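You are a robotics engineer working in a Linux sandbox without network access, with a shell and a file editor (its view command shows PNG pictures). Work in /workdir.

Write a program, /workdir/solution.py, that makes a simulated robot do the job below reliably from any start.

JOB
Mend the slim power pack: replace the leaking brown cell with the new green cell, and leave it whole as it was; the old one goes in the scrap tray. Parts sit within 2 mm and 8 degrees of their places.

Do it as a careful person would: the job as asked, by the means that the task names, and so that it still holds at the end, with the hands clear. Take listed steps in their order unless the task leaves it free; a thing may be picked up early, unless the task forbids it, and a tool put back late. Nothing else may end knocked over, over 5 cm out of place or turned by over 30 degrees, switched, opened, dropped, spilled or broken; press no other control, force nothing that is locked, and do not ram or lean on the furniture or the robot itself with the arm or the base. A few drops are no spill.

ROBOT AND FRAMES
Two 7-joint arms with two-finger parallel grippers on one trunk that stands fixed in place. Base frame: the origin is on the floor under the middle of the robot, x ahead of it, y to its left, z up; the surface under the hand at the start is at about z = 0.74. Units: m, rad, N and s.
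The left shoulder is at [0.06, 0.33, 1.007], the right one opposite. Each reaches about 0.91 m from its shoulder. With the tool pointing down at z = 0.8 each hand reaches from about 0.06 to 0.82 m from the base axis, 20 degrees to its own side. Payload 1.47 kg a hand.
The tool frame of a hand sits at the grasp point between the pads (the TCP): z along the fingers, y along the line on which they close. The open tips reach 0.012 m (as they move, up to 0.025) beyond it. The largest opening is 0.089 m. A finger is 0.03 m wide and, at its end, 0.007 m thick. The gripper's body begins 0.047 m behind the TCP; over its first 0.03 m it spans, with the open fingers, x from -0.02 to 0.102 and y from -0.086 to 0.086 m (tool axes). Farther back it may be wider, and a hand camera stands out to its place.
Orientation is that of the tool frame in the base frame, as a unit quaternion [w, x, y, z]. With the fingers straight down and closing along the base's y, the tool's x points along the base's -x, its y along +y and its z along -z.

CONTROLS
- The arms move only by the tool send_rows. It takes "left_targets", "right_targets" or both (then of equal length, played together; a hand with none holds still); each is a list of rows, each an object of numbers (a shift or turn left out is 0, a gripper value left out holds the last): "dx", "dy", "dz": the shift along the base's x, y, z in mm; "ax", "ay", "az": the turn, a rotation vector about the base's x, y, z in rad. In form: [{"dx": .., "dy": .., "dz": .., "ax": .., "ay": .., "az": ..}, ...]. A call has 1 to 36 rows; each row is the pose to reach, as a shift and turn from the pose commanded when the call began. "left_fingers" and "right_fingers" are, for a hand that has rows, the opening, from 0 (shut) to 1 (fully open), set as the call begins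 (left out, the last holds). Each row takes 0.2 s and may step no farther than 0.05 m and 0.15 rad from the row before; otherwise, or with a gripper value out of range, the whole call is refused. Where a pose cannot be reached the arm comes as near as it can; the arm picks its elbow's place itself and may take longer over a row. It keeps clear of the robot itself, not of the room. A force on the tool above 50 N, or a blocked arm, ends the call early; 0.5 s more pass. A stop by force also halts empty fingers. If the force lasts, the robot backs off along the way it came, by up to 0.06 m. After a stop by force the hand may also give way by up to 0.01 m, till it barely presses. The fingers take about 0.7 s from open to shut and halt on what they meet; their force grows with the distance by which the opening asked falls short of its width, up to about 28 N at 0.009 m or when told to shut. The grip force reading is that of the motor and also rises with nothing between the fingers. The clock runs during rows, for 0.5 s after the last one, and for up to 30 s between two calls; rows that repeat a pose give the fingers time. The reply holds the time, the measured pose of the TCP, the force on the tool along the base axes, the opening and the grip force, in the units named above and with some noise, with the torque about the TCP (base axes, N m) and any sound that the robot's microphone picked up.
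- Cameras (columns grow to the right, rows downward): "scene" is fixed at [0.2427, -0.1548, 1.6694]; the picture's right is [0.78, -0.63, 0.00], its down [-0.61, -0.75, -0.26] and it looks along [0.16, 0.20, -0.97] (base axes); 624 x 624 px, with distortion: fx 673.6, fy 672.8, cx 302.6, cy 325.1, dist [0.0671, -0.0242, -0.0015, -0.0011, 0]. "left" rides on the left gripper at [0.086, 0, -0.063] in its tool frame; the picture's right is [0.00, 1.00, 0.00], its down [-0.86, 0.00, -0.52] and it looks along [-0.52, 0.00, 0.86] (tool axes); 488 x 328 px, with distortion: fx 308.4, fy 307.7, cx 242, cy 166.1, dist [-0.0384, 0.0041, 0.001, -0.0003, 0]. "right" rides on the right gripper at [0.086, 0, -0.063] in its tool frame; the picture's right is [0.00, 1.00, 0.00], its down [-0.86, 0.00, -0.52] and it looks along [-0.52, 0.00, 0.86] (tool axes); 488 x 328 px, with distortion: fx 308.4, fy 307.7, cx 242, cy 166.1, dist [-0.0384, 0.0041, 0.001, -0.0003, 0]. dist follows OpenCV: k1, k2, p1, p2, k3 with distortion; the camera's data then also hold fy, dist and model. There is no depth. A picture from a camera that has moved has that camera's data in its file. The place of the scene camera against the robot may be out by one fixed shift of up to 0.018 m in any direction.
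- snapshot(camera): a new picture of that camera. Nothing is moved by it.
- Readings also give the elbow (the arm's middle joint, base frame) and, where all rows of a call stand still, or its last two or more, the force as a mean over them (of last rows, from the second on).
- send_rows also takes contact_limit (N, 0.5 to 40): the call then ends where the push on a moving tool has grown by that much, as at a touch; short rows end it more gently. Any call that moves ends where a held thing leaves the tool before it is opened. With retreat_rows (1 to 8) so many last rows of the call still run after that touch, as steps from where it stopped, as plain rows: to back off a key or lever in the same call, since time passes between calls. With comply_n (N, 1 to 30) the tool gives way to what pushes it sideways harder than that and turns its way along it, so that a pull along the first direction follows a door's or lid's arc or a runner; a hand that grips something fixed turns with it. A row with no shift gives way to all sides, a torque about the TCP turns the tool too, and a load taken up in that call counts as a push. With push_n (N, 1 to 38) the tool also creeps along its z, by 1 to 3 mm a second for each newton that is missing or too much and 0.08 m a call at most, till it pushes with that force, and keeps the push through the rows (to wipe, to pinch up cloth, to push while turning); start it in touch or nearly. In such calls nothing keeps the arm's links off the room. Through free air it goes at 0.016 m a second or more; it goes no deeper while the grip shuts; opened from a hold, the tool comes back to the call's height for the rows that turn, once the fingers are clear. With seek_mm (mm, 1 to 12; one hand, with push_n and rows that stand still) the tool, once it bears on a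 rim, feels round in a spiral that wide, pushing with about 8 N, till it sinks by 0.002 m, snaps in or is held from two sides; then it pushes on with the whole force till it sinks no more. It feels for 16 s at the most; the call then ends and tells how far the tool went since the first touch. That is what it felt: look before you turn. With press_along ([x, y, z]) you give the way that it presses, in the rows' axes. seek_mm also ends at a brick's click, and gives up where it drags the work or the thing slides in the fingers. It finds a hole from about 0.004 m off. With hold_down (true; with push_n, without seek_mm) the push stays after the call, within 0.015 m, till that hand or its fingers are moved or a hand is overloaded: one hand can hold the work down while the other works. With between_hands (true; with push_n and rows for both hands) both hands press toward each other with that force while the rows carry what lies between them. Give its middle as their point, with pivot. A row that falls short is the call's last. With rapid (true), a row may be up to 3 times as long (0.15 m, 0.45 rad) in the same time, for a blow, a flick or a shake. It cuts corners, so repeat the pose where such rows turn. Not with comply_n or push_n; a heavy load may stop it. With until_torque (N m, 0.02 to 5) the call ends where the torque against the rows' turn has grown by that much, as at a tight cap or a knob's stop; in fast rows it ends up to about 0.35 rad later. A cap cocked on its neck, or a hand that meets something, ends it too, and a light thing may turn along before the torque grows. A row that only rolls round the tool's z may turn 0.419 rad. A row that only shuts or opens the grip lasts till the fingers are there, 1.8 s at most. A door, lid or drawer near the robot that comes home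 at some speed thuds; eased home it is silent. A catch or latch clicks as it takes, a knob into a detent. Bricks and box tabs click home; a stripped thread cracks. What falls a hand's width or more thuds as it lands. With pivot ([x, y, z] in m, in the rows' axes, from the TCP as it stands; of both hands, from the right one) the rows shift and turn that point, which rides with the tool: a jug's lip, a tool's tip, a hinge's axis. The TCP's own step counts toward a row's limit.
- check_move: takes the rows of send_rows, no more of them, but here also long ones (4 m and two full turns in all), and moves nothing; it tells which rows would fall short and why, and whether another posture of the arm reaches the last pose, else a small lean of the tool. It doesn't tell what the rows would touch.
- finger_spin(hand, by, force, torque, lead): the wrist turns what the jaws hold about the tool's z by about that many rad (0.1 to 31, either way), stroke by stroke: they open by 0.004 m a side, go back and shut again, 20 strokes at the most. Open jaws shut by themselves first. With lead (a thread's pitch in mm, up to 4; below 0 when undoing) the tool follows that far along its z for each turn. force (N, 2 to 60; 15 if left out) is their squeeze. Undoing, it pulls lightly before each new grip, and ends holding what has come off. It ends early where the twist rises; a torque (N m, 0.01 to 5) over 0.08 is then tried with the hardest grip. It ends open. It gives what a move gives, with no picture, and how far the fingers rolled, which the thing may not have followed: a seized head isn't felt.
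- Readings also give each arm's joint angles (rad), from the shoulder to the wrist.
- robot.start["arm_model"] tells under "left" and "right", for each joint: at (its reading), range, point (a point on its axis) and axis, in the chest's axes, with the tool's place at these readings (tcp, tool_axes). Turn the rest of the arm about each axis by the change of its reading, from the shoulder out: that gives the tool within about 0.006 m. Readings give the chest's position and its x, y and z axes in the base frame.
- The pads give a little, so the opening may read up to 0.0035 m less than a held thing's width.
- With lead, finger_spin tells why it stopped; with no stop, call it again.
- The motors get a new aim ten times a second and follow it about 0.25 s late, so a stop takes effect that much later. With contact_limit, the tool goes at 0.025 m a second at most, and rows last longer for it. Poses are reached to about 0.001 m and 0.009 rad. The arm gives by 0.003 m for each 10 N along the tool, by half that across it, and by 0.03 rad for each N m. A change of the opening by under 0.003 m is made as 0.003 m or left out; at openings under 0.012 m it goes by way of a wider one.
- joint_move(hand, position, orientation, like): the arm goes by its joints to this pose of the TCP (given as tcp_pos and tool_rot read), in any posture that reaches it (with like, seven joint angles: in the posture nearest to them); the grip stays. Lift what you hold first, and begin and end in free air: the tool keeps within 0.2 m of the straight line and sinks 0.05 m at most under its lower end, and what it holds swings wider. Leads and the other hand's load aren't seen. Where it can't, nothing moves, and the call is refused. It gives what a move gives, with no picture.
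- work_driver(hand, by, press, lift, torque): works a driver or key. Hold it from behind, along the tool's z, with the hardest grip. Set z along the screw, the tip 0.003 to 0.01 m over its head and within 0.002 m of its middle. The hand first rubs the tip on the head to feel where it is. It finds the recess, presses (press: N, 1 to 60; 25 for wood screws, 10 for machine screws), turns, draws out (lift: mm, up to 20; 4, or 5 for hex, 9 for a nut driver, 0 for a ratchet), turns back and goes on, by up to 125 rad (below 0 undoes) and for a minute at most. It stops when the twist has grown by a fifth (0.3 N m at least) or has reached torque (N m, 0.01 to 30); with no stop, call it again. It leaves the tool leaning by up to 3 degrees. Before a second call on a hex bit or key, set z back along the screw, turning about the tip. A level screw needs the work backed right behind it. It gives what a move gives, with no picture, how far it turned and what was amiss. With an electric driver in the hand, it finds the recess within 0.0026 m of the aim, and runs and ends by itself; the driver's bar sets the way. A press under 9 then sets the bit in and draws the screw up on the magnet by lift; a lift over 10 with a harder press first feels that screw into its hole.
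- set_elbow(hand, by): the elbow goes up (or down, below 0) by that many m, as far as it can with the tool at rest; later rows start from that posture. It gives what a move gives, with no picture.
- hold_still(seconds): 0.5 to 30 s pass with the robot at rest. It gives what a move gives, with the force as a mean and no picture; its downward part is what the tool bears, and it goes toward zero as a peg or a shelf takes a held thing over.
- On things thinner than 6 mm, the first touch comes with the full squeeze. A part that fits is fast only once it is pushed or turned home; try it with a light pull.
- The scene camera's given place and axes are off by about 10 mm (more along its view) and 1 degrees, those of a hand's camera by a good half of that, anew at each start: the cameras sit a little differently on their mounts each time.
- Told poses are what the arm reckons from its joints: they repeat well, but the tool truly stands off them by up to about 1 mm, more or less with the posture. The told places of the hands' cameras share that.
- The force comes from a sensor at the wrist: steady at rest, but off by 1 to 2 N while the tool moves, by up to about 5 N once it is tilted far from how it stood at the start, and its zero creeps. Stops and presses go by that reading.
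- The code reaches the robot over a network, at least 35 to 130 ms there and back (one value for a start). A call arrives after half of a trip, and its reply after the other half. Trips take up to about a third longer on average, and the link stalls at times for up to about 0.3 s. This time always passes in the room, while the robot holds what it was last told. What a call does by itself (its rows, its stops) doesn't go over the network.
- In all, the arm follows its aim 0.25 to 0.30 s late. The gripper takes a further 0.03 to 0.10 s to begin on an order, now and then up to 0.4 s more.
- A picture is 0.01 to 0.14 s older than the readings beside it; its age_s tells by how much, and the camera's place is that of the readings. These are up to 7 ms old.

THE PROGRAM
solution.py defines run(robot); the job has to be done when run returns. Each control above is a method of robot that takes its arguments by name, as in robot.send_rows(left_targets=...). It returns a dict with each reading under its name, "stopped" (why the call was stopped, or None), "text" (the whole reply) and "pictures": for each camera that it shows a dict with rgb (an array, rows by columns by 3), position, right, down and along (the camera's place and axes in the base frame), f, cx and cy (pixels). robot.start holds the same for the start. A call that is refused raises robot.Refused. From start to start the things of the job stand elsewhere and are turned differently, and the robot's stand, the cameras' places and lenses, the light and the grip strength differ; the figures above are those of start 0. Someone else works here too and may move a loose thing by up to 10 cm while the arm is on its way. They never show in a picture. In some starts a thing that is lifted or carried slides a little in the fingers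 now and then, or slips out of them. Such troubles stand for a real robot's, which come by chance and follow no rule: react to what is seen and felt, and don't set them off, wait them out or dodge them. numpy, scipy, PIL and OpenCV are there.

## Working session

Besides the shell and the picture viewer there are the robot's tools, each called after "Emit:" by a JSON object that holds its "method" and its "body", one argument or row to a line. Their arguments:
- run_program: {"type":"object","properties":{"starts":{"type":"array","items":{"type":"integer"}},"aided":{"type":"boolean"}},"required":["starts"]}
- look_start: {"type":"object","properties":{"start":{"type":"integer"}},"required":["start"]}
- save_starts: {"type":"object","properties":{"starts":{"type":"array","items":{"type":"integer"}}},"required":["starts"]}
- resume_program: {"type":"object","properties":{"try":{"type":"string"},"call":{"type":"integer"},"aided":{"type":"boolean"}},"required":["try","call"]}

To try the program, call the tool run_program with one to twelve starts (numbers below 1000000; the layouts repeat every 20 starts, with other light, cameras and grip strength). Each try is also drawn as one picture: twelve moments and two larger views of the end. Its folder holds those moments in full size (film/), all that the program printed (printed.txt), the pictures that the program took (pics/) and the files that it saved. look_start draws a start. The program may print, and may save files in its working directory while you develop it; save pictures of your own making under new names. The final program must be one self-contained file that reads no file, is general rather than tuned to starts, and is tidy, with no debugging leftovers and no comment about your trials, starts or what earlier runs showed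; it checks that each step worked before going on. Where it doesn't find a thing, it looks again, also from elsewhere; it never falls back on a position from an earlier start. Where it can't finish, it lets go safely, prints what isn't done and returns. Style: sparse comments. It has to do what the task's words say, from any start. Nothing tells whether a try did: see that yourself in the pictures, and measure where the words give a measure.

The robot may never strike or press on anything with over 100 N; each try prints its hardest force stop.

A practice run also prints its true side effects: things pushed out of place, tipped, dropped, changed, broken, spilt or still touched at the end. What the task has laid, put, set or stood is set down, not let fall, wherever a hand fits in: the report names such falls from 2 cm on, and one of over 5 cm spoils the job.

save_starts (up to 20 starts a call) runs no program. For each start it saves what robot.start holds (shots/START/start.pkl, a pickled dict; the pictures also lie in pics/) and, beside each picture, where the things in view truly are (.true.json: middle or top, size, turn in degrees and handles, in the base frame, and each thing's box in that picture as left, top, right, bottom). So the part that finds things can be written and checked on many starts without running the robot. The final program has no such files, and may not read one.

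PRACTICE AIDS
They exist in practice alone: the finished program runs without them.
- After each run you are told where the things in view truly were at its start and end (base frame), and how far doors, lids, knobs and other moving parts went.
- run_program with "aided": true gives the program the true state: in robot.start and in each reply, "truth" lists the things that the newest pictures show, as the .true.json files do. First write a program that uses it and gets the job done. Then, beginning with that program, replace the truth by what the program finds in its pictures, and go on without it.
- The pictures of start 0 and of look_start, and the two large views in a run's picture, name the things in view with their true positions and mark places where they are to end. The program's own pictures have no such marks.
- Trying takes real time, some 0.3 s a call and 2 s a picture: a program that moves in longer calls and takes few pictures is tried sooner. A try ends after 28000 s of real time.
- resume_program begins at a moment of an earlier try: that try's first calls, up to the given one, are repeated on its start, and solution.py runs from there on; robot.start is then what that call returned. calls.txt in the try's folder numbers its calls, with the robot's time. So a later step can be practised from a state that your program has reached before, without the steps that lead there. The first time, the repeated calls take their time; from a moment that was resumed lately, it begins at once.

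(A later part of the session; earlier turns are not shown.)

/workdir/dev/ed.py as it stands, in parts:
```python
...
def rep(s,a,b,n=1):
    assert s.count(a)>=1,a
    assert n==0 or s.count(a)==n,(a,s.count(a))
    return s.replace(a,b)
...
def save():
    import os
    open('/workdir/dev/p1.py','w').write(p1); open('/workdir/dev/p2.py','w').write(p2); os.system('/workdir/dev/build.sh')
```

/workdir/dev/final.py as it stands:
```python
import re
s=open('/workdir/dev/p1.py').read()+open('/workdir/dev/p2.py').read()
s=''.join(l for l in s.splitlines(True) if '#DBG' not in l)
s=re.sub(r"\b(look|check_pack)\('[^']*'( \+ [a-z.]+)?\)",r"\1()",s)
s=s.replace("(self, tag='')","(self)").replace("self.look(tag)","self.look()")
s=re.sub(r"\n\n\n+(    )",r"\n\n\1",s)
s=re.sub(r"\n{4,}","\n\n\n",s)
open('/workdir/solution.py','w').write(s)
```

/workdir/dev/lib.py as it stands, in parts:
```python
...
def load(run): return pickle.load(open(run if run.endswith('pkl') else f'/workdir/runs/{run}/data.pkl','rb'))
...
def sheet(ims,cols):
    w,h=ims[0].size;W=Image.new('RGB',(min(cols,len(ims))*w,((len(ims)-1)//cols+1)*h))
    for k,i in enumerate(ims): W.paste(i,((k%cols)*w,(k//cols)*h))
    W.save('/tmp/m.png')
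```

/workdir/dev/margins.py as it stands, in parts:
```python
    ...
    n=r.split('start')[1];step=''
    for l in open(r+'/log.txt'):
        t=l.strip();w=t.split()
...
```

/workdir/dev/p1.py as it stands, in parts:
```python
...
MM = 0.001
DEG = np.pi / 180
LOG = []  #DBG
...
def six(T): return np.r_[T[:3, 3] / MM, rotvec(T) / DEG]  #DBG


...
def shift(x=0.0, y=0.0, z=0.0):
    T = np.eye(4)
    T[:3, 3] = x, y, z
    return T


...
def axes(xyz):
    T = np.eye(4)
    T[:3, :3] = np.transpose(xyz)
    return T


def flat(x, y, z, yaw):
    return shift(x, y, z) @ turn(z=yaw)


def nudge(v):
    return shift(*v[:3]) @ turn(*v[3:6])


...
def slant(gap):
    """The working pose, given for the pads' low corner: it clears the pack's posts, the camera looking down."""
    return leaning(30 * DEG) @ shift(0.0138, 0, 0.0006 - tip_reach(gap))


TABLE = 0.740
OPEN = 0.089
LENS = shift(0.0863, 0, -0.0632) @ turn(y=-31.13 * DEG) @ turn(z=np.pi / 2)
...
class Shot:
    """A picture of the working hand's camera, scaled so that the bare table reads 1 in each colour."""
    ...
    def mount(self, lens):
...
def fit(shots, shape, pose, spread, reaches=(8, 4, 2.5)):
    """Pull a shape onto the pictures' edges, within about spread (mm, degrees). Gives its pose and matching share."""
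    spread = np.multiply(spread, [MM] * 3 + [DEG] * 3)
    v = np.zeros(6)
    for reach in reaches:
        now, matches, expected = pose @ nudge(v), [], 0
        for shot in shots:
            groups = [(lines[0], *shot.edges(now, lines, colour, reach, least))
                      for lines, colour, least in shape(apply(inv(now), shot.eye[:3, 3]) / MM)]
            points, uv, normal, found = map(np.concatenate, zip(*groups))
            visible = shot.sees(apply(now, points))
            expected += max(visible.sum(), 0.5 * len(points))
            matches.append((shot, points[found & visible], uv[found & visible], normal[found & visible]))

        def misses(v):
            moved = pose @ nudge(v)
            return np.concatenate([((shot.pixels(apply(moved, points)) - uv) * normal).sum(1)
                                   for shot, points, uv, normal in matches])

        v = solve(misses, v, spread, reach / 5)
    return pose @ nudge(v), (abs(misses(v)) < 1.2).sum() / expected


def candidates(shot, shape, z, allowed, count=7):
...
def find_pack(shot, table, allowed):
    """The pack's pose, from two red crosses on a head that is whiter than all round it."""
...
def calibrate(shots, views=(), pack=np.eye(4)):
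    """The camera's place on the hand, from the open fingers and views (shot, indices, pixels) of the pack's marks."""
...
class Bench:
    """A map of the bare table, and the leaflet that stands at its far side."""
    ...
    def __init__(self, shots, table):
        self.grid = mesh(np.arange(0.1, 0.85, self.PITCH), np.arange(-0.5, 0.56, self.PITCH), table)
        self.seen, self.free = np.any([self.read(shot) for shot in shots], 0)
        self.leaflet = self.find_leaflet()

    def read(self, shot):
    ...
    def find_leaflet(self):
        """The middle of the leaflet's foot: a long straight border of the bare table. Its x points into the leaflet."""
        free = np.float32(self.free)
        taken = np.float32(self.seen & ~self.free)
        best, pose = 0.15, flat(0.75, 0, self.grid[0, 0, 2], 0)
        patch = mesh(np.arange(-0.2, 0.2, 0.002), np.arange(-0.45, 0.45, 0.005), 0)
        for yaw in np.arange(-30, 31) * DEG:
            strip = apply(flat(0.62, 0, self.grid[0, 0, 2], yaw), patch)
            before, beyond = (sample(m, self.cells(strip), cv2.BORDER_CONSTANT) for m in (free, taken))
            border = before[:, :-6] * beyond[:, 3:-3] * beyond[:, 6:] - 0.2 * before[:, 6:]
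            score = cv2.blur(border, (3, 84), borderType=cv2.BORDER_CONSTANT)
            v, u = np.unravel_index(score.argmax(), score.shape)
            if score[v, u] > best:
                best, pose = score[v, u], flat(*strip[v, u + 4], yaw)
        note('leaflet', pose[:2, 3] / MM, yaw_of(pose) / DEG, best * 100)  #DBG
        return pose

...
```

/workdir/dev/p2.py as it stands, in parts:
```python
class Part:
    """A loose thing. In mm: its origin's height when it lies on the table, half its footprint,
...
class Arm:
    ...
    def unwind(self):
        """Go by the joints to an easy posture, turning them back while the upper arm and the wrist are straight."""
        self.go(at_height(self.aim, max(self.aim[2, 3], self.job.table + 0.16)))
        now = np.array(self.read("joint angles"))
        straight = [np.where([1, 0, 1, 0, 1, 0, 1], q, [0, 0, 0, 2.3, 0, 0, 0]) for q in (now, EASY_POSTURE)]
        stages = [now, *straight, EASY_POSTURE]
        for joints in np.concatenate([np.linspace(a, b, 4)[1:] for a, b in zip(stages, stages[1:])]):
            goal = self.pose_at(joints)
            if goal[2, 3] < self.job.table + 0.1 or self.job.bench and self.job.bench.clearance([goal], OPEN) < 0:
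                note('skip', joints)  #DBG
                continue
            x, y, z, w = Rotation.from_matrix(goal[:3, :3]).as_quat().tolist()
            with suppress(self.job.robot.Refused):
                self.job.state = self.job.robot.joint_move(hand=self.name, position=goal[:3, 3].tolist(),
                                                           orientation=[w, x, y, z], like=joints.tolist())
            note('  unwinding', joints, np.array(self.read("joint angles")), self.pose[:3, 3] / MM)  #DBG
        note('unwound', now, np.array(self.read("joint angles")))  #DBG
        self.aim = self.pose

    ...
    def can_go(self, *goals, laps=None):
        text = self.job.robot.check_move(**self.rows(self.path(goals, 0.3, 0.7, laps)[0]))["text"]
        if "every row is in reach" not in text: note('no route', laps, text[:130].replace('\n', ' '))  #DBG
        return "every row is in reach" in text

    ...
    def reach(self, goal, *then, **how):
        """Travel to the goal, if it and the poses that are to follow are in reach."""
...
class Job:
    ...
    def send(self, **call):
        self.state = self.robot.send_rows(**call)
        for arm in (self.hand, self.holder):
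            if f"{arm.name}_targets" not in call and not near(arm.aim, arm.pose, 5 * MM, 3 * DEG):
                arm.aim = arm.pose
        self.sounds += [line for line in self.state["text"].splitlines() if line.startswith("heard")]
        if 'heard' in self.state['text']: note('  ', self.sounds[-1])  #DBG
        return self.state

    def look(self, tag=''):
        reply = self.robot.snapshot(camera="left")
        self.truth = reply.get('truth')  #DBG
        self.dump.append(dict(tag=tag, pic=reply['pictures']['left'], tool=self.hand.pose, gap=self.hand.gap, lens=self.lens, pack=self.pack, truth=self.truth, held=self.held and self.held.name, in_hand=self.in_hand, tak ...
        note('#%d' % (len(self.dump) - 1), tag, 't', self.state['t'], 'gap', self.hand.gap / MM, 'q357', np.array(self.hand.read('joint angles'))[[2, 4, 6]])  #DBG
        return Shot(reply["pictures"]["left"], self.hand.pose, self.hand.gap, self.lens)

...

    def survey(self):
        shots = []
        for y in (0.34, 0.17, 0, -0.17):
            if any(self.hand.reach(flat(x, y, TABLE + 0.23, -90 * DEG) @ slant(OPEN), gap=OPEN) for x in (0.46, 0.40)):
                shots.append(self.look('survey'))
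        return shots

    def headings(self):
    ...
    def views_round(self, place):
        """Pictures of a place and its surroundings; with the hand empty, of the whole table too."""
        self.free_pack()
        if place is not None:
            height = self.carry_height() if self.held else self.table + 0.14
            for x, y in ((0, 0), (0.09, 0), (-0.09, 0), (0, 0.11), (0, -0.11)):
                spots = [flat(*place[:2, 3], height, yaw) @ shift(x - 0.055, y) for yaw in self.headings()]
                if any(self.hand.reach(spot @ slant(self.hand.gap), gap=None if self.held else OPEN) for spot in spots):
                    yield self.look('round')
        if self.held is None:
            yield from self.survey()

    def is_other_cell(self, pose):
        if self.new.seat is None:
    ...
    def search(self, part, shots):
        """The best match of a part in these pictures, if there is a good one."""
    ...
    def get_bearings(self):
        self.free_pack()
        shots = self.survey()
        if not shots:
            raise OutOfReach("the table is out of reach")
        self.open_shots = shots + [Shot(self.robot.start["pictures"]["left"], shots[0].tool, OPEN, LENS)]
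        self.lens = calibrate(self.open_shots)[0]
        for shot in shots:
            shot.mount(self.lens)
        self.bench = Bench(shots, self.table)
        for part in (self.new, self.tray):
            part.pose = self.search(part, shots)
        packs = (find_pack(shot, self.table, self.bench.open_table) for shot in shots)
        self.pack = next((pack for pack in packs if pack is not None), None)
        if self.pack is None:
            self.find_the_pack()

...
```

View /tmp/m.png

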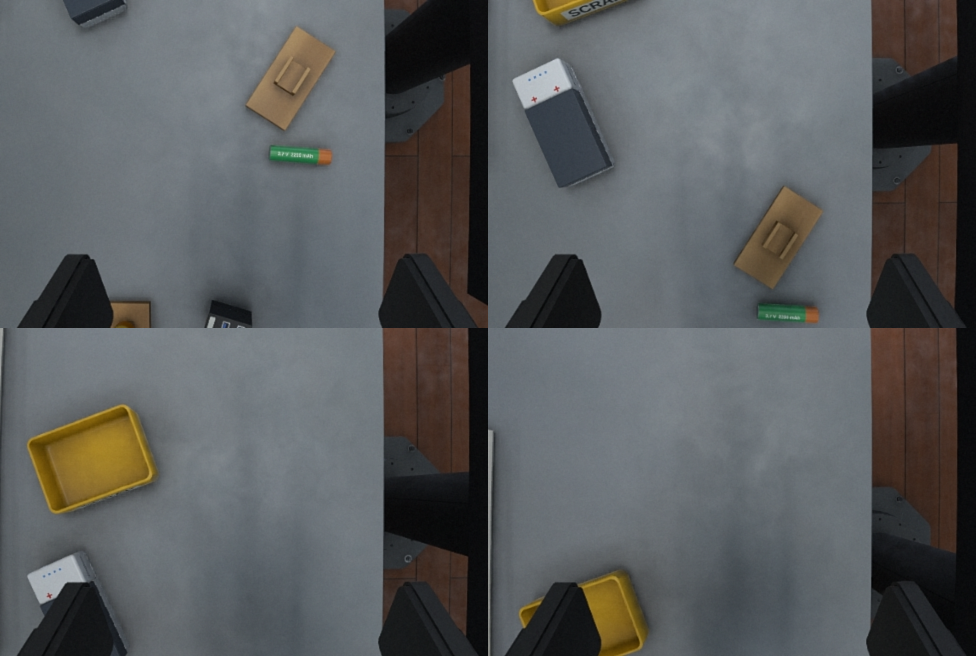

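```bash
cd /workdir; cat >> dev/lib.py <<'E'

def final_shots(run, names, gap=OPEN, lens=LENS):
    """Rebuild Shots from a final-build run."""
    def cam(f):
        j=json.load(open(f));e=shift(*j['position'])@axes([j['right'],j['down'],j['along']]);e[:3,:3]=Rotation.from_matrix(e[:3,:3]).as_matrix();return j,e
    out=[]
    j0,e0=cam(f'/workdir/runs/{run}/pics/000_left.json')
    for n in names:
        f=f'/workdir/runs/{run}/pics/{n}_left.png';j,e=cam(f[:-3]+'json')
        out.append(Shot(dict(j,rgb=np.array(Image.open(f).convert('RGB'))),e@inv(TOLD(run)),gap,lens))
    return out
def TOLD(run):
    # the told lens on the tool: the survey's height and lean are known
    return _TOLD.get(run,LENS)
_TOLD={}
E
cat runs/046_start319/pics/011_left.json; cat runs/046_start319/pics/000_left.json; cat > /tmp/s.py <<'E'
exec(open('/workdir/dev/lib.py').read())
run='046_start319'
e=final_shots(run,['011'])[0].eye
tool=flat(.46,.17,TABLE+.23,-90*DEG)@slant(OPEN)
_TOLD[run]=inv(tool)@e;print(six(inv(LENS)@_TOLD[run]))
S=final_shots(run,['008','011','015','018']);S0=final_shots(run,['000'])[0]
lens=calibrate(S+[S0])[0]
for s in S:s.mount(lens)
b=Bench(S,TABLE);print('\n'.join(LOG))
for al in (b.open_table,lambda P:P[...,0]<2):
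  print([None if (p:=find_pack(s,TABLE,al)) is None else six(p) for s in S])
E
python3 /tmp/s.py
```

```text
{"position": [0.4589, 0.1212, 1.0844], "right": [-1.0, 0.0022, -0.0001], "down": [0.0022, 0.9998, 0.0178], "along": [0.0001, 0.0178, -0.9998], "f": 308.4, "cx": 242.0, "cy": 166.1, "fy": 307.7, "dist": [-0.0384, 0.0041, 0.001, -0.0003, 0], "model": "radial", "age_s": 0.068}{"position": [0.4837, 0.3323, 1.0684], "right": [-0.0023, 1.0, -0.0023], "down": [0.855, 0.0031, 0.5187], "along": [0.5187, -0.0008, -0.8549], "f": 308.4, "cx": 242.0, "cy": 166.1, "fy": 307.7, "dist": [-0.0384, 0.0041, 0.001, -0.0003, 0], "model": "radial", "age_s": 0.098}[ 1.1   0.59  0.25  0.11 -0.01  0.13]
calib [-2.2 -2.6 12.5 -1.2 7.8 -0.6 0.0 0.0 0.0 0.0] miss x100 58.0 52 0
leaflet [666.2 -61.2] 25.0 20.4
[None, None, None, None]
[None, array([631.19,  80.68, 740.  ,   0.  ,   0.  , -65.79]), None, None]
```

```bash
cd /workdir; ls shots | head -30; ls shots/0 shots/0/pics; cat > /tmp/s.py <<'E'
exec(open('/workdir/dev/lib.py').read())
import re
seen={}
for d in sorted(glob.glob('shots/*'),key=lambda s:int(s.split('/')[1])):
    t=json.load(open(glob.glob(d+'/pics/*scene.true.json')[0]))
    t=t if isinstance(t,list) else t.get('things',t)
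    k=int(d.split('/')[1])
    print(k,[(x['name'][:8],x.get('centre') or x.get('top'),x['yaw'],x.get('size')) for x in t if 'leaf' in x['name'] or 'card' in x['name'] or 'instr' in x['name']],[(x.get('centre'),x['yaw']) for x in t if 'power pack' in x['name']])
E
python3 /tmp/s.py; grep -H '^leaflet' runs/0{39,40,43}_*/log.txt | sed 's/runs\///; s/\/log.txt//'
```

```text
0
1
10
11
12
13
14
15
16
17
18
19
2
3
4
5
6
7
8
9
shots/0:
pics
start.pkl

shots/0/pics:
000_left.json
000_left.png
000_left.true.json
000_right.json
000_right.png
000_right.true.json
000_scene.json
000_scene.png
000_scene.true.json
0 [('leaflet', [0.725, 0.043, 0.873], -82.0, [0.42, 0.193, 0.265])] [([0.481, -0.161, 0.753], -98.0)]
1 [('leaflet', [0.733, -0.064, 0.873], -102.0, [0.42, 0.193, 0.265])] [([0.523, -0.052, 0.753], -70.0)]
2 [('leaflet', [0.788, -0.079, 0.873], -99.0, [0.42, 0.193, 0.265])] [([0.552, -0.049, 0.753], -56.0)]
3 [('leaflet', [0.757, 0.015, 0.873], -84.0, [0.42, 0.193, 0.265])] [([0.568, 0.02, 0.753], -96.0)]
4 [('leaflet', [0.753, 0.149, 0.873], -84.0, [0.42, 0.193, 0.265])] [([0.538, 0.036, 0.753], -112.0)]
5 [('leaflet', [0.804, -0.048, 0.873], -84.0, [0.42, 0.193, 0.265])] [([0.594, -0.083, 0.753], -62.0)]
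6 [('leaflet', [0.683, 0.015, 0.873], -103.0, [0.42, 0.193, 0.265])] [([0.382, -0.013, 0.753], -128.0)]
7 [('leaflet', [0.689, -0.008, 0.873], -86.0, [0.42, 0.193, 0.265])] [([0.51, 0.17, 0.753], -97.0)]
8 [('leaflet', [0.627, 0.136, 0.873], -78.0, [0.42, 0.193, 0.265])] [([0.328, 0.067, 0.753], -69.0)]
9 [('leaflet', [0.808, -0.05, 0.873], -85.0, [0.42, 0.193, 0.265])] [([0.443, -0.051, 0.753], -65.0)]
10 [('leaflet', [0.736, 0.069, 0.873], -89.0, [0.42, 0.193, 0.265])] [([0.534, -0.025, 0.753], -137.0)]
11 [('leaflet', [0.703, 0.145, 0.873], -91.0, [0.42, 0.193, 0.265])] [([0.393, -0.096, 0.753], -82.0)]
12 [('leaflet', [0.727, -0.029, 0.873], -100.0, [0.42, 0.193, 0.265])] [([0.349, 0.156, 0.753], -34.0)]
13 [('leaflet', [0.7, -0.062, 0.873], -93.0, [0.42, 0.193, 0.265])] [([0.467, -0.014, 0.753], -134.0)]
14 [('leaflet', [0.627, -0.012, 0.873], -89.0, [0.42, 0.193, 0.265])] [([0.427, -0.109, 0.753], -100.0)]
15 [('leaflet', [0.749, 0.053, 0.873], -87.0, [0.42, 0.193, 0.265])] [([0.549, 0.057, 0.753], -140.0)]
16 [('leaflet', [0.653, -0.083, 0.873], -96.0, [0.42, 0.193, 0.265])] [([0.468, -0.108, 0.753], -117.0)]
17 [('leaflet', [0.64, -0.076, 0.873], -91.0, [0.42, 0.193, 0.265])] [([0.405, -0.042, 0.753], -44.0)]
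18 [('leaflet', [0.714, -0.053, 0.873], -90.0, [0.42, 0.193, 0.265])] [([0.404, 0.108, 0.753], -68.0)]
19 [('leaflet', [0.82, -0.08, 0.873], -92.0, [0.42, 0.193, 0.265])] [([0.631, 0.079, 0.753], -66.0)]
039_start40:leaflet [626.4 26.1] 8.0 82.1
039_start41:leaflet [637.1 -44.5] -12.0 82.8
039_start42:leaflet [689.2 -61.6] -9.0 80.8
039_start43:leaflet [657.4 8.3] 5.0 77.4
039_start44:leaflet [655.1 144.5] 6.0 86.0
039_start45:leaflet [703.3 -46.5] 6.0 64.7
039_start46:leaflet [588.9 43.1] -13.0 82.5
039_start47:leaflet [592.8 -11.9] 4.0 81.7
039_start48:leaflet [531.3 119.2] 12.0 77.9
039_start49:leaflet [710.9 -52.3] 5.0 78.7
039_start50:leaflet [636.8 70.3] 1.0 83.5
039_start51:leaflet [604.5 145.3] -1.0 75.1
040_start52:leaflet [630.1 -11.9] -10.0 83.4
040_start53:leaflet [603.1 -54.2] -3.0 72.2
040_start54:leaflet [528.6 -18.2] 2.0 78.4
040_start55:leaflet [647.3 51.5] 3.0 79.7
040_start56:leaflet [554.5 -68.5] -6.0 82.1
040_start57:leaflet [542.0 -75.0] -0.0 78.4
040_start58:leaflet [612.0 -55.0] -0.0 84.9
040_start59:leaflet [720.5 -70.4] -3.0 78.8
043_start100:leaflet [625.7 31.1] 8.0 77.1
043_start101:leaflet [636.2 -39.2] -12.0 85.2
043_start102:leaflet [689.2 -61.6] -9.0 84.6
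043_start103:leaflet [659.3 9.2] 6.0 82.5
043_start104:leaflet [655.6 139.5] 6.0 82.4
043_start105:leaflet [703.8 -51.5] 6.0 63.0
043_start106:leaflet [585.8 38.7] -13.0 81.1
043_start107:leaflet [590.8 -12.1] 4.0 88.6
043_start108:leaflet [532.4 115.4] 11.0 68.1
043_start109:leaflet [708.9 -52.5] 5.0 78.3
043_start110:leaflet [636.7 75.3] 1.0 77.6
043_start112:leaflet [630.1 -11.9] -10.0 79.4
```

```bash
cd /workdir; awk '{print $1,$2,$4}' runs/046_start306/calls.txt | awk '{k=$3; if(k==p){n++}else{if(p)printf "%s×%d(%s@%s) ",p,n,i,t; p=k;n=1;i=$1;t=$2}}END{print p,n}' | sed 's/check_move/C/g; s/send_rows/S/g; s/snapshot/P/g; s/joint_move/J/g' | tail -c 2500; ls runs/046_start306/pics | tail -20 | tr '\n' ' '
```

```text
C×1(1@0.1) S×2(2@6.9) C×1(4@10.4) S×1(5@15.7) P×1(6@15.7) C×1(7@15.8) S×1(8@18.3) P×1(9@18.3) C×1(10@18.4) S×1(11@20.9) P×1(12@20.9) C×1(13@21.0) S×1(14@23.5) P×1(15@23.5) C×1(16@35.1) S×1(17@38.1) P×1(18@38.2) C×1(19@38.3) S×1(20@40.5) P×1(21@40.6) C×1(22@40.7) S×1(23@43.4) P×1(24@43.4) C×1(25@43.6) S×1(26@45.6) P×1(27@45.7) C×1(28@45.8) S×1(29@47.6) P×1(30@47.7) S×1(31@50.1) C×1(32@50.2) S×1(33@52.1) P×1(34@52.1) C×1(35@52.2) S×2(36@56.5) P×1(38@58.4) S×4(39@59.6) C×1(43@65.0) S×1(44@66.7) P×1(45@66.7) C×1(46@66.9) S×7(47@68.1) P×1(54@79.2) C×2(55@79.6) S×1(57@81.9) P×1(58@82.0) S×5(59@85.2) C×1(64@92.3) S×1(65@94.5) P×1(66@94.6) C×1(67@94.7) S×7(68@96.0) P×1(75@107.2) C×2(76@107.5) S×1(78@109.9) P×1(79@109.9) S×5(80@113.0) C×1(85@120.1) S×1(86@122.1) P×1(87@122.2) C×1(88@122.3) S×1(89@124.0) P×1(90@124.0) C×1(91@124.2) S×7(92@125.4) P×1(99@136.1) S×2(100@137.8) C×1(102@139.7) S×1(103@144.0) C×2(104@144.1) S×1(106@147.0) P×1(107@147.1) S×6(108@148.3) C×1(114@158.1) S×1(115@159.8) P×1(116@159.8) C×1(117@160.0) S×2(118@166.6) P×1(120@168.9) S×1(121@170.6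) P×1(122@170.6) C×1(123@170.9) S×7(124@172.2) P×1(131@183.2) C×1(132@183.4) S×2(133@190.1) P×1(135@195.2) S×1(136@196.9) P×1(137@197.0) S×6(138@198.3) C×1(144@206.3) S×1(145@207.9) P×1(146@208.0) S×1(147@209.6) P×1(148@209.7) C×1(149@209.9) S×6(150@212.3) C×1(156@222.8) S×1(157@225.2) P×1(158@225.3) S×1(159@226.9) P×1(160@227.0) S×1(161@228.4) C×1(162@228.5) S×1(163@230.3) P×1(164@230.4) S×1(165@232.0) P×1(166@232.1) S×2(167@235.4) J×9(169@237.9) C×1(178@250.9) S×1(179@255.9) P×1(180@256.0) C×1(181@256.2) S×7(182@257.4) P×1(189@270.5) S×2(190@271.5) J×9(192@274.0) S×1(201@285.6) J×9(202@286.9) S×1(211@297.1) J×9(212@298.3) S×1(221@308.6) J×9(222@309.9) S×1(231@320.2) J×9(232@321.5) S×1(241@331.6) J×9(242@332.9) S×1(251@343.1) J×9(252@344.3) S×1(261@354.6) J×9(262@355.9) S×1(271@366.1) J×9(272@367.4) S×1(281@377.8) J×9(282@379.0) C×1(291@388.2) S×1(292@392.4) P×1(293@392.5) C×1(294@392.6) S×7(295@393.8) P×1(302@406.7) S 1
172_left.json 172_left.png 174_left.json 174_left.png 186_left.json 186_left.png 188_left.json 188_left.png 192_left.json 192_left.png 194_left.json 194_left.png 210_left.json 210_left.png 220_left.json 220_left.png 331_left.json 331_left.png 340_left.json 340_left.png 
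```

View /workdir/runs/046_start306/film.png

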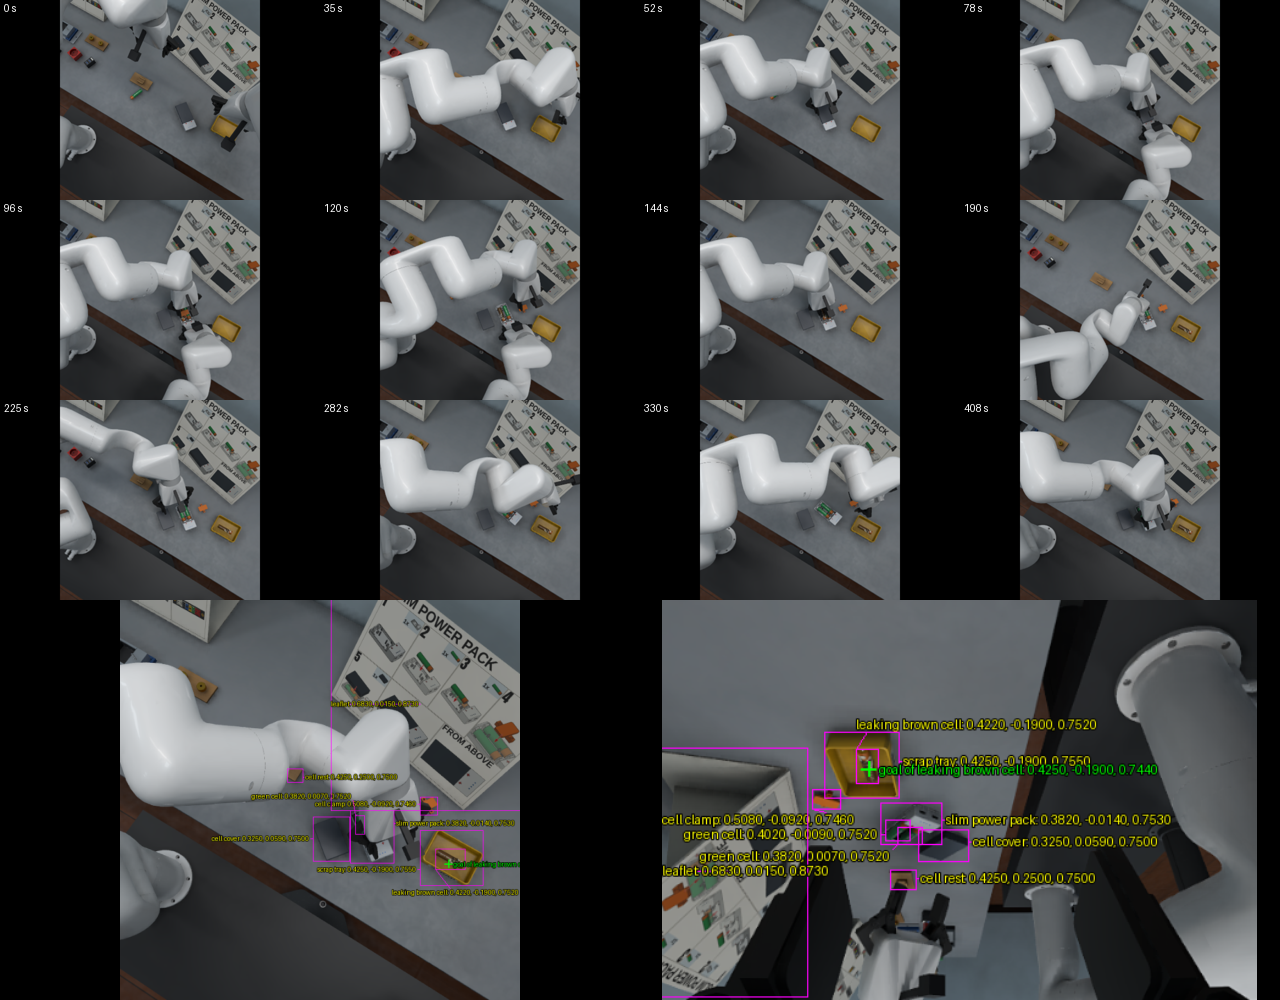

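```bash
cd /workdir; cat dev/ed.py; cat > /tmp/e.py <<'E'
exec(open('/workdir/dev/ed.py').read())
p1=rep(p1,'''        self.leaflet = self.find_leaflet()
''','''        self.leaflet, self.leaflet_seen = self.find_leaflet()
''')
p1=rep(p1,'''        best, pose = 0.15, flat(0.75, 0, self.grid[0, 0, 2], 0)
''','''        best, pose = 0.45, flat(self.grid[self.seen, 0].max(), 0, self.grid[0, 0, 2], 0)
''')
p1=rep(p1,'''        return pose

    def open_table''','''        return pose, best > 0.45

    def open_table''')
p2=rep(p2,'''    def survey(self):
        shots = []
        for y in (0.34, 0.17, 0, -0.17):
            if any(self.hand.reach(flat(x, y, TABLE + 0.23, -90 * DEG) @ slant(OPEN), gap=OPEN) for x in (0.46, 0.40)):
                shots.append(self.look('survey'))
        return shots
''','''    def survey(self, x=0.46, ys=(0.34, 0.17, 0, -0.17)):
        shots = []
        for y in ys:
            views = (flat(x - back, y, TABLE + 0.23, -90 * DEG) @ slant(OPEN) for back in (0, 0.06))
            if any(self.hand.reach(view, gap=OPEN) for view in views):
                shots.append(self.look('survey'))
        return shots

    def survey_farther(self):
        return self.survey(0.53, (-0.11, 0.06, 0.23))
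''')
p2=rep(p2,'''            yield from self.survey()
''','''            yield from self.survey()
            yield from self.survey_farther()
''')
p2=rep(p2,'''        self.bench = Bench(shots, self.table)
''','''        self.bench = Bench(shots, self.table)
        if not self.bench.leaflet_seen:
            shots = shots + self.survey_farther()
            self.bench = Bench(shots, self.table)
''')
save()
E
python3 /tmp/e.py; cat dev/build.sh; dev/build.sh
```

```text
p1=open('/workdir/dev/p1.py').read(); p2=open('/workdir/dev/p2.py').read()
def rep(s,a,b,n=1):
    assert s.count(a)>=1,a
    assert n==0 or s.count(a)==n,(a,s.count(a))
    return s.replace(a,b)
def between(s,a,b,new):
    i=s.index(a); j=s.index(b,i); return s[:i]+new+s[j:]
def save():
    import os
    open('/workdir/dev/p1.py','w').write(p1); open('/workdir/dev/p2.py','w').write(p2); os.system('/workdir/dev/build.sh')
1475 solution.py
#!/bin/bash
cd /workdir
if [ "$1" = final ]; then python dev/final.py; else cat dev/p1.py dev/p2.py > solution.py; fi
python -m py_compile solution.py && wc -l solution.py
1475 solution.py
```

Emit:
{"method": "run_program", "body": {
  "starts": [306,319]
}}

```text
start 306: the program ran to its end; ended at 318 s after 236 calls; force stops 0; side effects: none; picture: runs/047_start306/film.png
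truly, at the start (base frame, m): slim power pack middle [0.382, -0.013, 0.753], turned -128.0 degrees; green cell middle [0.357, 0.236, 0.748], turned 161.0 degrees; cell cover middle [0.393, 0.001, 0.757], turned -128.0 degrees; w scrap top [0.425, -0.19, 0.744], turned -90.0 degrees; cell rest middle [0.425, 0.25, 0.75], turned -90.0 degrees; scrap tray middle [0.425, -0.19, 0.755], turned -90.0 degrees; leaflet middle [0.683, 0.015, 0.873], turned -103.0 degrees
truly, at the end (base frame, m): slim power pack middle [0.382, -0.014, 0.753], turned -128.0 degrees; cell cover middle [0.393, -0.001, 0.757], turned -128.0 degrees; leaking brown cell middle [0.422, -0.19, 0.752], turned -89.0 degrees; w scrap top [0.425, -0.19, 0.744], turned -90.0 degrees; scrap tray middle [0.425, -0.19, 0.755], turned -90.0 degrees; leaflet middle [0.683, 0.015, 0.873], turned -103.0 degrees; cell rest middle [0.425, 0.25, 0.75], turned -90.0 degrees
The pack is mended and the old cell is in the scrap tray.

start 319: the program ran to its end; ended at 365 s after 282 calls; force stops 0; side effects: none; picture: runs/047_start319/film.png
truly, at the start (base frame, m): slim power pack middle [0.631, 0.079, 0.753], turned -66.0 degrees; green cell middle [0.399, 0.281, 0.748], turned 176.0 degrees; cell cover middle [0.624, 0.095, 0.757], turned -66.0 degrees; w scrap top [0.611, -0.082, 0.744], turned -160.0 degrees; brass thumb nut middle [0.585, 0.468, 0.755], turned 90.0 degrees; black charging insert middle [0.475, 0.455, 0.756], turned -107.0 degrees; scrap tray middle [0.611, -0.082, 0.755], turned -160.0 degrees; nut board middle [0.585, 0.495, 0.747], turned -90.0 degrees; brass thumb nut middle [0.585, 0.522, 0.755], turned 90.0 degrees; cell rest middle [0.409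, 0.2, 0.75], turned -123.0 degrees; red mains insert middle [0.475, 0.54, 0.756], turned -102.0 degrees; leaflet middle [0.82, -0.08, 0.873], turned -92.0 degrees
truly, at the end (base frame, m): slim power pack middle [0.632, 0.079, 0.753], turned -67.0 degrees; cell cover middle [0.625, 0.095, 0.757], turned -66.0 degrees; leaking brown cell middle [0.612, -0.077, 0.752], turned -11.0 degrees; w scrap top [0.611, -0.082, 0.744], turned -160.0 degrees; scrap tray middle [0.611, -0.082, 0.755], turned -160.0 degrees; leaflet middle [0.82, -0.08, 0.873], turned -92.0 degrees; cell rest middle [0.409, 0.2, 0.75], turned -123.0 degrees; ink refill middle [0.505, -0.55, 0.797], turned -90.0 degrees; refill board middle [0.505, -0.58, 0.757], turned -90.0 degrees; ballpoint barrel middle [0.525, -0.75, 0.793], turned -90.0 degrees
The pack is mended and the old cell is in the scrap tray.
```

```bash
cd /workdir; grep -E '^(leaflet|spot|set down|TROUBLE|detour|no route|calib)' runs/047_start306/log.txt runs/047_start319/log.txt | cut -c1-200; cat > /tmp/s.py <<'E'
exec(open('/workdir/dev/lib.py').read());exec(open('/workdir/dev/p2.py').read())
run='046_start306'
names=sorted(f[-12:-9] for f in glob.glob(f'runs/{run}/pics/*_left.png'));print(names)
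e=final_shots(run,[names[2]])[0].eye
tool=flat(.46,.17,TABLE+.23,-90*DEG)@slant(OPEN)
_TOLD[run]=inv(tool)@e;print(six(inv(LENS)@_TOLD[run]))
S=final_shots(run,names[1:5]);S0=final_shots(run,['000'])[0]
lens=calibrate(S+[S0])[0]
for s in S:s.mount(lens)
b=Bench(S,TABLE);print('\n'.join(LOG))
for n,s in zip(names,final_shots(run,names)): print(n,six(s.tool@inv(slant(.04)))[[0,1,2,5]])
pickle.dump((b.free,b.seen,b.leaflet),open('/tmp/b306.pkl','wb'))
Image.fromarray(np.uint8(b.free*155+b.seen*100)).resize((750,1060)).save('/tmp/m.png')
E
python3 /tmp/s.py
```

```text
runs/047_start306/log.txt:detour 3 [0, -1, 0]
runs/047_start306/log.txt:calib [-0.0 3.0 -8.8 -7.8 6.9 -3.8 0.0 0.0 0.0 0.0] miss x100 56.5 72 0
runs/047_start306/log.txt:leaflet [588.1 48.4] -13.0 78.5
runs/047_start306/log.txt:calib [-0.1 3.9 -9.1 1.3 7.5 -3.8 0.3 0.0 -0.1 -0.1] miss x100 47.3 72 5
runs/047_start306/log.txt:spot [-20.0 -90.0 20.0]
runs/047_start306/log.txt:set down cover -0.6
runs/047_start306/log.txt:spot [-10.0 90.0 11.3]
runs/047_start306/log.txt:set down clamp -1.4
runs/047_start306/log.txt:set down old cell 2.1
runs/047_start306/log.txt:detour 3 [0, 1, 0, 0, 0]
runs/047_start306/log.txt:detour 5 [0, 0, -1, 0, 0, 0]
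runs/047_start306/log.txt:set down new cell 5.8
runs/047_start306/log.txt:set down clamp 1.1
runs/047_start306/log.txt:set down cover 0.8
runs/047_start319/log.txt:detour 3 [0, -1, 0]
runs/047_start319/log.txt:calib [-2.0 -2.6 12.5 -0.5 6.7 -0.4 0.0 0.0 0.0 0.0] miss x100 54.8 52 0
runs/047_start319/log.txt:leaflet [722.0 0.0] -0.0 45.0
runs/047_start319/log.txt:leaflet [723.5 -73.7] -2.0 83.9
runs/047_start319/log.txt:calib [-1.5 -2.8 12.5 -2.7 2.9 1.1 -0.0 -0.1 -0.3 -2.6] miss x100 32.4 52 5
runs/047_start319/log.txt:spot [-20.0 -90.0 20.0]
runs/047_start319/log.txt:set down cover -0.4
runs/047_start319/log.txt:spot [-110.0 -10.0 11.3]
runs/047_start319/log.txt:set down clamp 0.2
runs/047_start319/log.txt:no route [0, 0, 0, 0] left hand would fall short: row 3, 4, 5 (row 3: joint 1 at its end (1 is at the shoulder); short by 0.059 m and 0.401 rad; no clea
runs/047_start319/log.txt:no route [0, 0, 0, 0, 0, 0] left hand would fall short: row 4, 5, 6, 7 (row 4: joint 1 at its end (1 is at the shoulder); short by 0.012 m and 0.087 rad; no c
runs/047_start319/log.txt:no route [0, 0, 0, 0, 0, 0] left hand would fall short: row 5, 6, 7 (row 5: joint 1 at its end (1 is at the shoulder); short by 0.087 m and 0.0 rad; no clear 
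runs/047_start319/log.txt:no route [0, 0, 0, 0] left hand would fall short: row 2, 3, 4 (row 2: joint 1 at its end (1 is at the shoulder); short by 0.016 m and 0.07 rad; another 
runs/047_start319/log.txt:no route [0, 0, 0, 0, 0, 0] left hand would fall short: row 4, 5, 6 (row 4: joint 1 at its end (1 is at the shoulder); short by 0.021 m and 0.0 rad; another p
runs/047_start319/log.txt:no route [0, 0, 0, 0, 0, 0] left hand would fall short: row 4, 5, 6 (row 4: joint 1 at its end (1 is at the shoulder); short by 0.017 m and 0.0 rad; another p
runs/047_start319/log.txt:no route [0, 0, 0, 0] left hand would fall short: row 4, 5, 6 (row 4: joint 1 at its end (1 is at the shoulder); short by 0.009 m and 0.105 rad; another
runs/047_start319/log.txt:no route [0, 0, 0, 0, 0, 0] left hand would fall short: row 6, 7, 8 (row 6: joint 1 at its end (1 is at the shoulder); short by 0.088 m and 0.0 rad; another p
runs/047_start319/log.txt:no route [0, 0, 0, 0, 0, 0] left hand would fall short: row 6, 7, 8 (row 6: joint 1 at its end (1 is at the shoulder); short by 0.025 m and 0.0 rad; another p
runs/047_start319/log.txt:set down old cell -0.1
runs/047_start319/log.txt:set down new cell 5.2
runs/047_start319/log.txt:set down clamp 1.1
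runs/047_start319/log.txt:set down cover 1.0
['000', '008', '011', '015', '018', '022', '026', '029', '033', '036', '041', '046', '054', '065', '069', '079', '091', '095', '105', '108', '119', '128', '138', '143', '145', '155', '160', '162', '172', '174', '186', '188', '192', '194', '210', '220', '331', '340']
[ 0.    1.41 -0.63  0.16 -0.07  0.05]
calib [-0.1 2.9 -8.8 -8.1 7.2 -4.0 0.0 0.0 0.0 0.0] miss x100 56.4 72 0
leaflet [588.1 48.4] -13.0 82.8
000 [ 466.94  199.71 1058.39 -173.62]
008 [459.83 333.83 959.04 -89.99]
011 [460.   163.9  959.43 -90.  ]
015 [459.76  -6.28 958.54 -89.99]
018 [ 459.65 -176.19  958.84  -89.99]
022 [ 390.79    0.16  839.   -128.04]
026 [ 408.66  -39.89  788.89 -147.63]
029 [ 349.18    6.42  789.39 -108.07]
033 [ 365.38  -32.96  770.75 -127.78]
036 [ 391.33   -0.34  770.74 -127.74]
041 [ 399.71   10.03  788.23 -127.72]
046 [ 399.7    10.03  788.23 -127.72]
054 [ 395.11    4.63  777.13 -127.73]
065 [ 395.73    5.23  779.84 -128.22]
069 [ 326.3    63.16  780.18 -128.24]
079 [ 394.24    3.58  778.73 -128.1 ]
091 [ 393.73    3.38  779.17 -127.61]
095 [ 460.54  -58.19  779.63 -127.68]
105 [ 398.84   10.45  773.12 -127.63]
108 [ 384.28   12.01  780.22 -127.64]
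119 [ 384.04   12.09  784.07 -128.12]
128 [ 425.17 -183.07  783.68  -89.59]
138 [ 423.86 -146.29  808.15  -89.08]
143 [372.58 200.92 796.97 160.86]
145 [360.99 236.3  767.27 160.88]
155 [360.47 236.79 779.21 160.91]
160 [ 383.69   11.28  780.05 -127.84]
162 [ 383.97   11.28  766.17 -127.84]
172 [ 375.01   48.5   811.34 -127.89]
174 [ 384.26   11.93  780.86 -127.87]
186 [ 377.59   47.93  804.95 -128.68]
188 [ 386.1    11.47  775.35 -128.83]
192 [ 453.13  -18.84  803.38 -128.34]
194 [ 461.8   -55.31  773.28 -128.34]
210 [ 353.53  -49.24  790.73 -128.88]
220 [ 394.92  -57.85  790.13 -100.14]
331 [ 393.87  -57.12  790.78 -100.44]
340 [ 354.06  -48.3   790.3  -127.83]
```

```bash
cd /workdir; cat > /tmp/s.py <<'E'
exec(open('/workdir/dev/lib.py').read());exec(open('/workdir/dev/p2.py').read())
run='046_start306'
e=final_shots(run,['011'])[0].eye
tool=flat(.46,.17,TABLE+.23,-90*DEG)@slant(OPEN)
_TOLD[run]=inv(tool)@e
lens=LENS@nudge(np.array([-0.1,3.9,-9.1,1.3,7.5,-3.8])*MM)
S=final_shots(run,['008','011','015','018'],lens=lens)
job=Job.__new__(Job);job.table=.74;job.truth=None;job.bench=Bench(S,.74)
job.cover = Part("cover", cover_shape, 20, (43, 27), (-6, 0, -13.5), 54, (-17, 0, 27))
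job.clamp = Part("clamp", clamp_shape, 11.3, (21, 20), (-3.5, 0, -7.5), 40, (-16.5, 0, 24))
job.new=Part("new cell", new_cell_shape, 8, (33, 8), (-4, 0, -4.5), 16)
A=final_shots(run,['192'],OPEN,lens)+final_shots(run,['194'],.07,lens)
for s in A[::-1]:
    p=job.search(job.clamp,[s]);print(None if p is None else six(p)-[0,0,751.3,0,0,0])
print(LOG)
sheet([Image.open(f'runs/{run}/pics/{n}_left.png').convert('RGB') for n in ('192','194')],2)
E
python3 /tmp/s.py
```

```text
Traceback (most recent call last):
  File "/tmp/s.py", line 14, in <module>
    p=job.search(job.clamp,[s]);print(None if p is None else six(p)-[0,0,751.3,0,0,0])
  File "<string>", line 288, in search
AttributeError: 'Job' object has no attribute 'tray'
```

View /tmp/m.png

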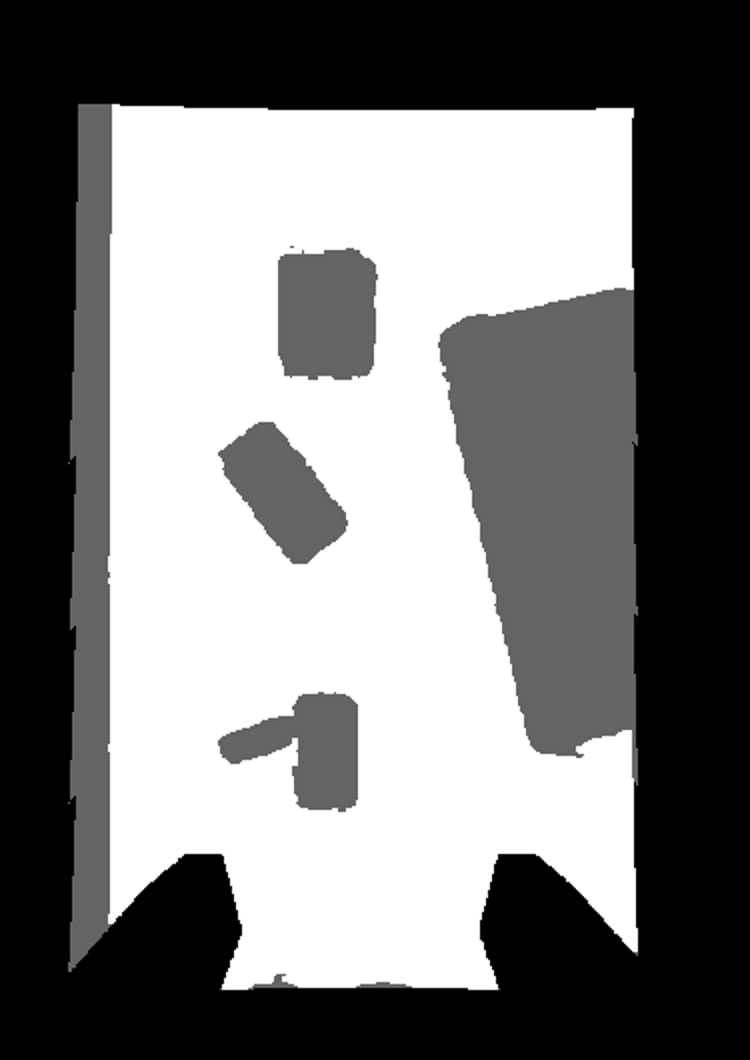

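```bash
cd /workdir; sed -i 's/^job.new=Part/job.tray=Part("tray", tray_shape, 30, (55, 40));job.new=Part/' /tmp/s.py; python3 /tmp/s.py
```

```text
[508.13 -92.32  -2.43   0.     0.    59.4 ]
[458.26 -60.97  -1.32   0.     0.    52.1 ]
['leaflet [586.9 43.6] -13.0 82.2', 'search clamp 83.0 ', 'search clamp 100.0 ']
```

View /tmp/m.png

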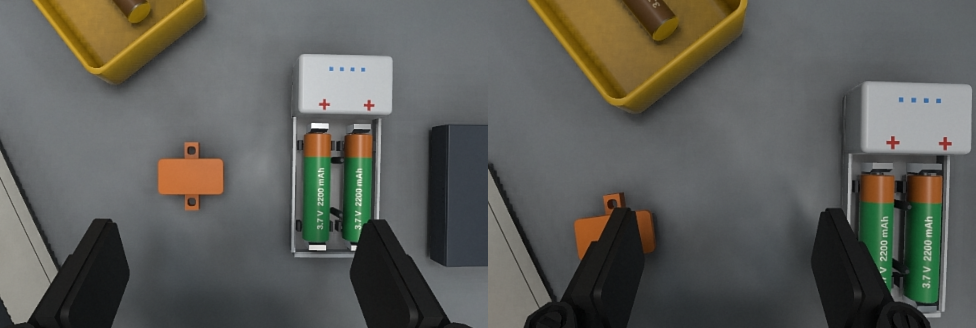

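```bash
cd /workdir; cat dev/jumps.py; cat dev/chaos.py; cat dev/cb.sh; python3 dev/jumps.py 2>&1 | tail -40
```

```text
exec(open('/workdir/dev/lib.py').read())
sys.path.insert(0,'/workdir/dev')
for f in sorted(sum([glob.glob(f'/workdir/runs/{a}*/data.pkl') for a in sys.argv[1:]],[])):
    s=int(f.split('start')[1].split('/')[0])%20
    last={}
    for c in ['scene','left','right']:
        for t in json.load(open(f'/workdir/shots/{s}/pics/000_{c}.true.json'))['things']:
            if 'centre' in t: last[t['name']]=np.array(t['centre'])
    out=[];prev=None
    for i,d in enumerate(load(f)):
        for n in ('slim power pack','scrap tray','cell rest','green cell','leaflet'):
            ts=[np.array(t['centre']) for t in d['truth'] or [] if t['name']==n]
            if not ts or n not in last: continue
            if n=='green cell':
                if d['held']=='new cell': last.pop(n); continue
                ts=[t for t in ts if norm(t-last['slim power pack'])>0.035]
                if not ts: continue
            if norm(ts[0]-last[n])>0.008: out.append((i,d['tag'],n,((ts[0]-last[n])*1000).round().tolist()))
            last[n]=ts[0]
    if out: print(f.split('/')[-2],out)

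import random, zlib
_send = Job.send
def _chaos(self, **call):
    if not hasattr(self, 'rng'):
        self.rng = random.Random(zlib.crc32(self.robot.start['pictures']['left']['rgb'].tobytes()) + SEED); self.plan = None; self.last = None; self.drops = {}
    rows, part = call.get('left_targets'), self.held
    if part is not self.last:
        self.last = part
        key = part and (part.name, self.new.seat is None)
        self.plan = None
        if part and part.name in WHO and key not in self.drops:
            self.drops[key] = 1
            if self.rng.random() < PROB: self.plan = (self.rng.choice(DIST), (self.hand.aim @ self.in_hand)[2, 3] + self.rng.uniform(0.006, 0.022))
    if self.plan and rows and part.seat is not None:
        P0 = (self.hand.aim @ self.in_hand)[:3, 3]; S = (self.pack @ part.seat)[:3, 3]; prev = np.zeros(6); new = []
        for r in rows:
            v = np.array([r[k] for k in ('dx', 'dy', 'dz', 'ax', 'ay', 'az')])
            for s in np.linspace(0.1, 1, 10):
                u = prev + s * (v - prev); P = P0 + u[:3] * MM; d = norm((P - S)[:2])
                if abs(d - self.plan[0] * MM) < 0.004 and P[2] > self.plan[1] and norm(u[:3]) > 0.5:
                    self.plan = None
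                    call['left_targets'] = new + [dict(zip(('dx', 'dy', 'dz', 'ax', 'ay', 'az'), map(float, u)))]
                    _send(self, **call)
                    _send(self, left_targets=[{'dx': 0}] * 1, left_fingers=min(1, (part.width + 0.006) / OPEN))
                    _send(self, left_targets=[{'dx': 0}] * 1, left_fingers=0)
                    self.state['stopped'] = 'the held thing left the tool'
                    note('CHAOS drop', part.name, (inv(self.pack @ part.seat) @ shift(*P))[:3, 3] / MM); print(LOG[-1])
                    return self.state
            prev = v; new.append(r)
    return _send(self, **call)
Job.send = _chaos
#!/bin/bash
cd /workdir; dev/build.sh >/dev/null; echo "$1" >> solution.py; cat dev/chaos.py >> solution.py; python -m py_compile solution.py
```

```bash
cd /workdir; python3 dev/jumps.py 01 02 03 04 2>&1 | cut -c1-220 | tail -50; grep -l 'TROUBLE the pack has moved\|TROUBLE the tray has moved' runs/*/log.txt; grep -H '^search \(cover\|clamp\)' runs/0{39,40,43}*/log.txt | cut -c1-150
```

```text
Traceback (most recent call last):
  File "/workdir/dev/jumps.py", line 15, in <module>
    if d['held']=='new cell': last.pop(n); continue
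       ~^^^^^^^^
KeyError: 'held'
runs/018_start1/log.txt
runs/037_start33/log.txt
runs/041_start61/log.txt
runs/042_start63/log.txt
runs/039_start41/log.txt:search clamp 100.0 err [-1.0, 1.9, -2.9, 179.8] tilt 0
runs/039_start50/log.txt:search cover 62.0 
runs/039_start50/log.txt:search cover 62.0 
runs/039_start50/log.txt:search cover 62.0 
runs/039_start50/log.txt:search cover 73.6 err [-0.5, -0.9, -2.2, -0.3] tilt 0
runs/039_start51/log.txt:search clamp 62.0 
runs/039_start51/log.txt:search clamp 100.0 err [62.9, -55.2, -1.2, 177.5] tilt 0
runs/039_start51/log.txt:search clamp 62.0 
runs/039_start51/log.txt:search clamp 62.0 
runs/039_start51/log.txt:search clamp 100.0 err [0.4, 0.7, -2.2, 179.7] tilt 0
runs/040_start54/log.txt:search cover 96.6 err [-2.6, -0.4, -0.2, 0.1] tilt 0
runs/040_start56/log.txt:search cover 100.0 err [-0.3, -0.1, -0.8, -0.3] tilt 0
runs/043_start107/log.txt:search cover 74.7 err [0.2, 0.7, -0.3, -0.5] tilt 0
```

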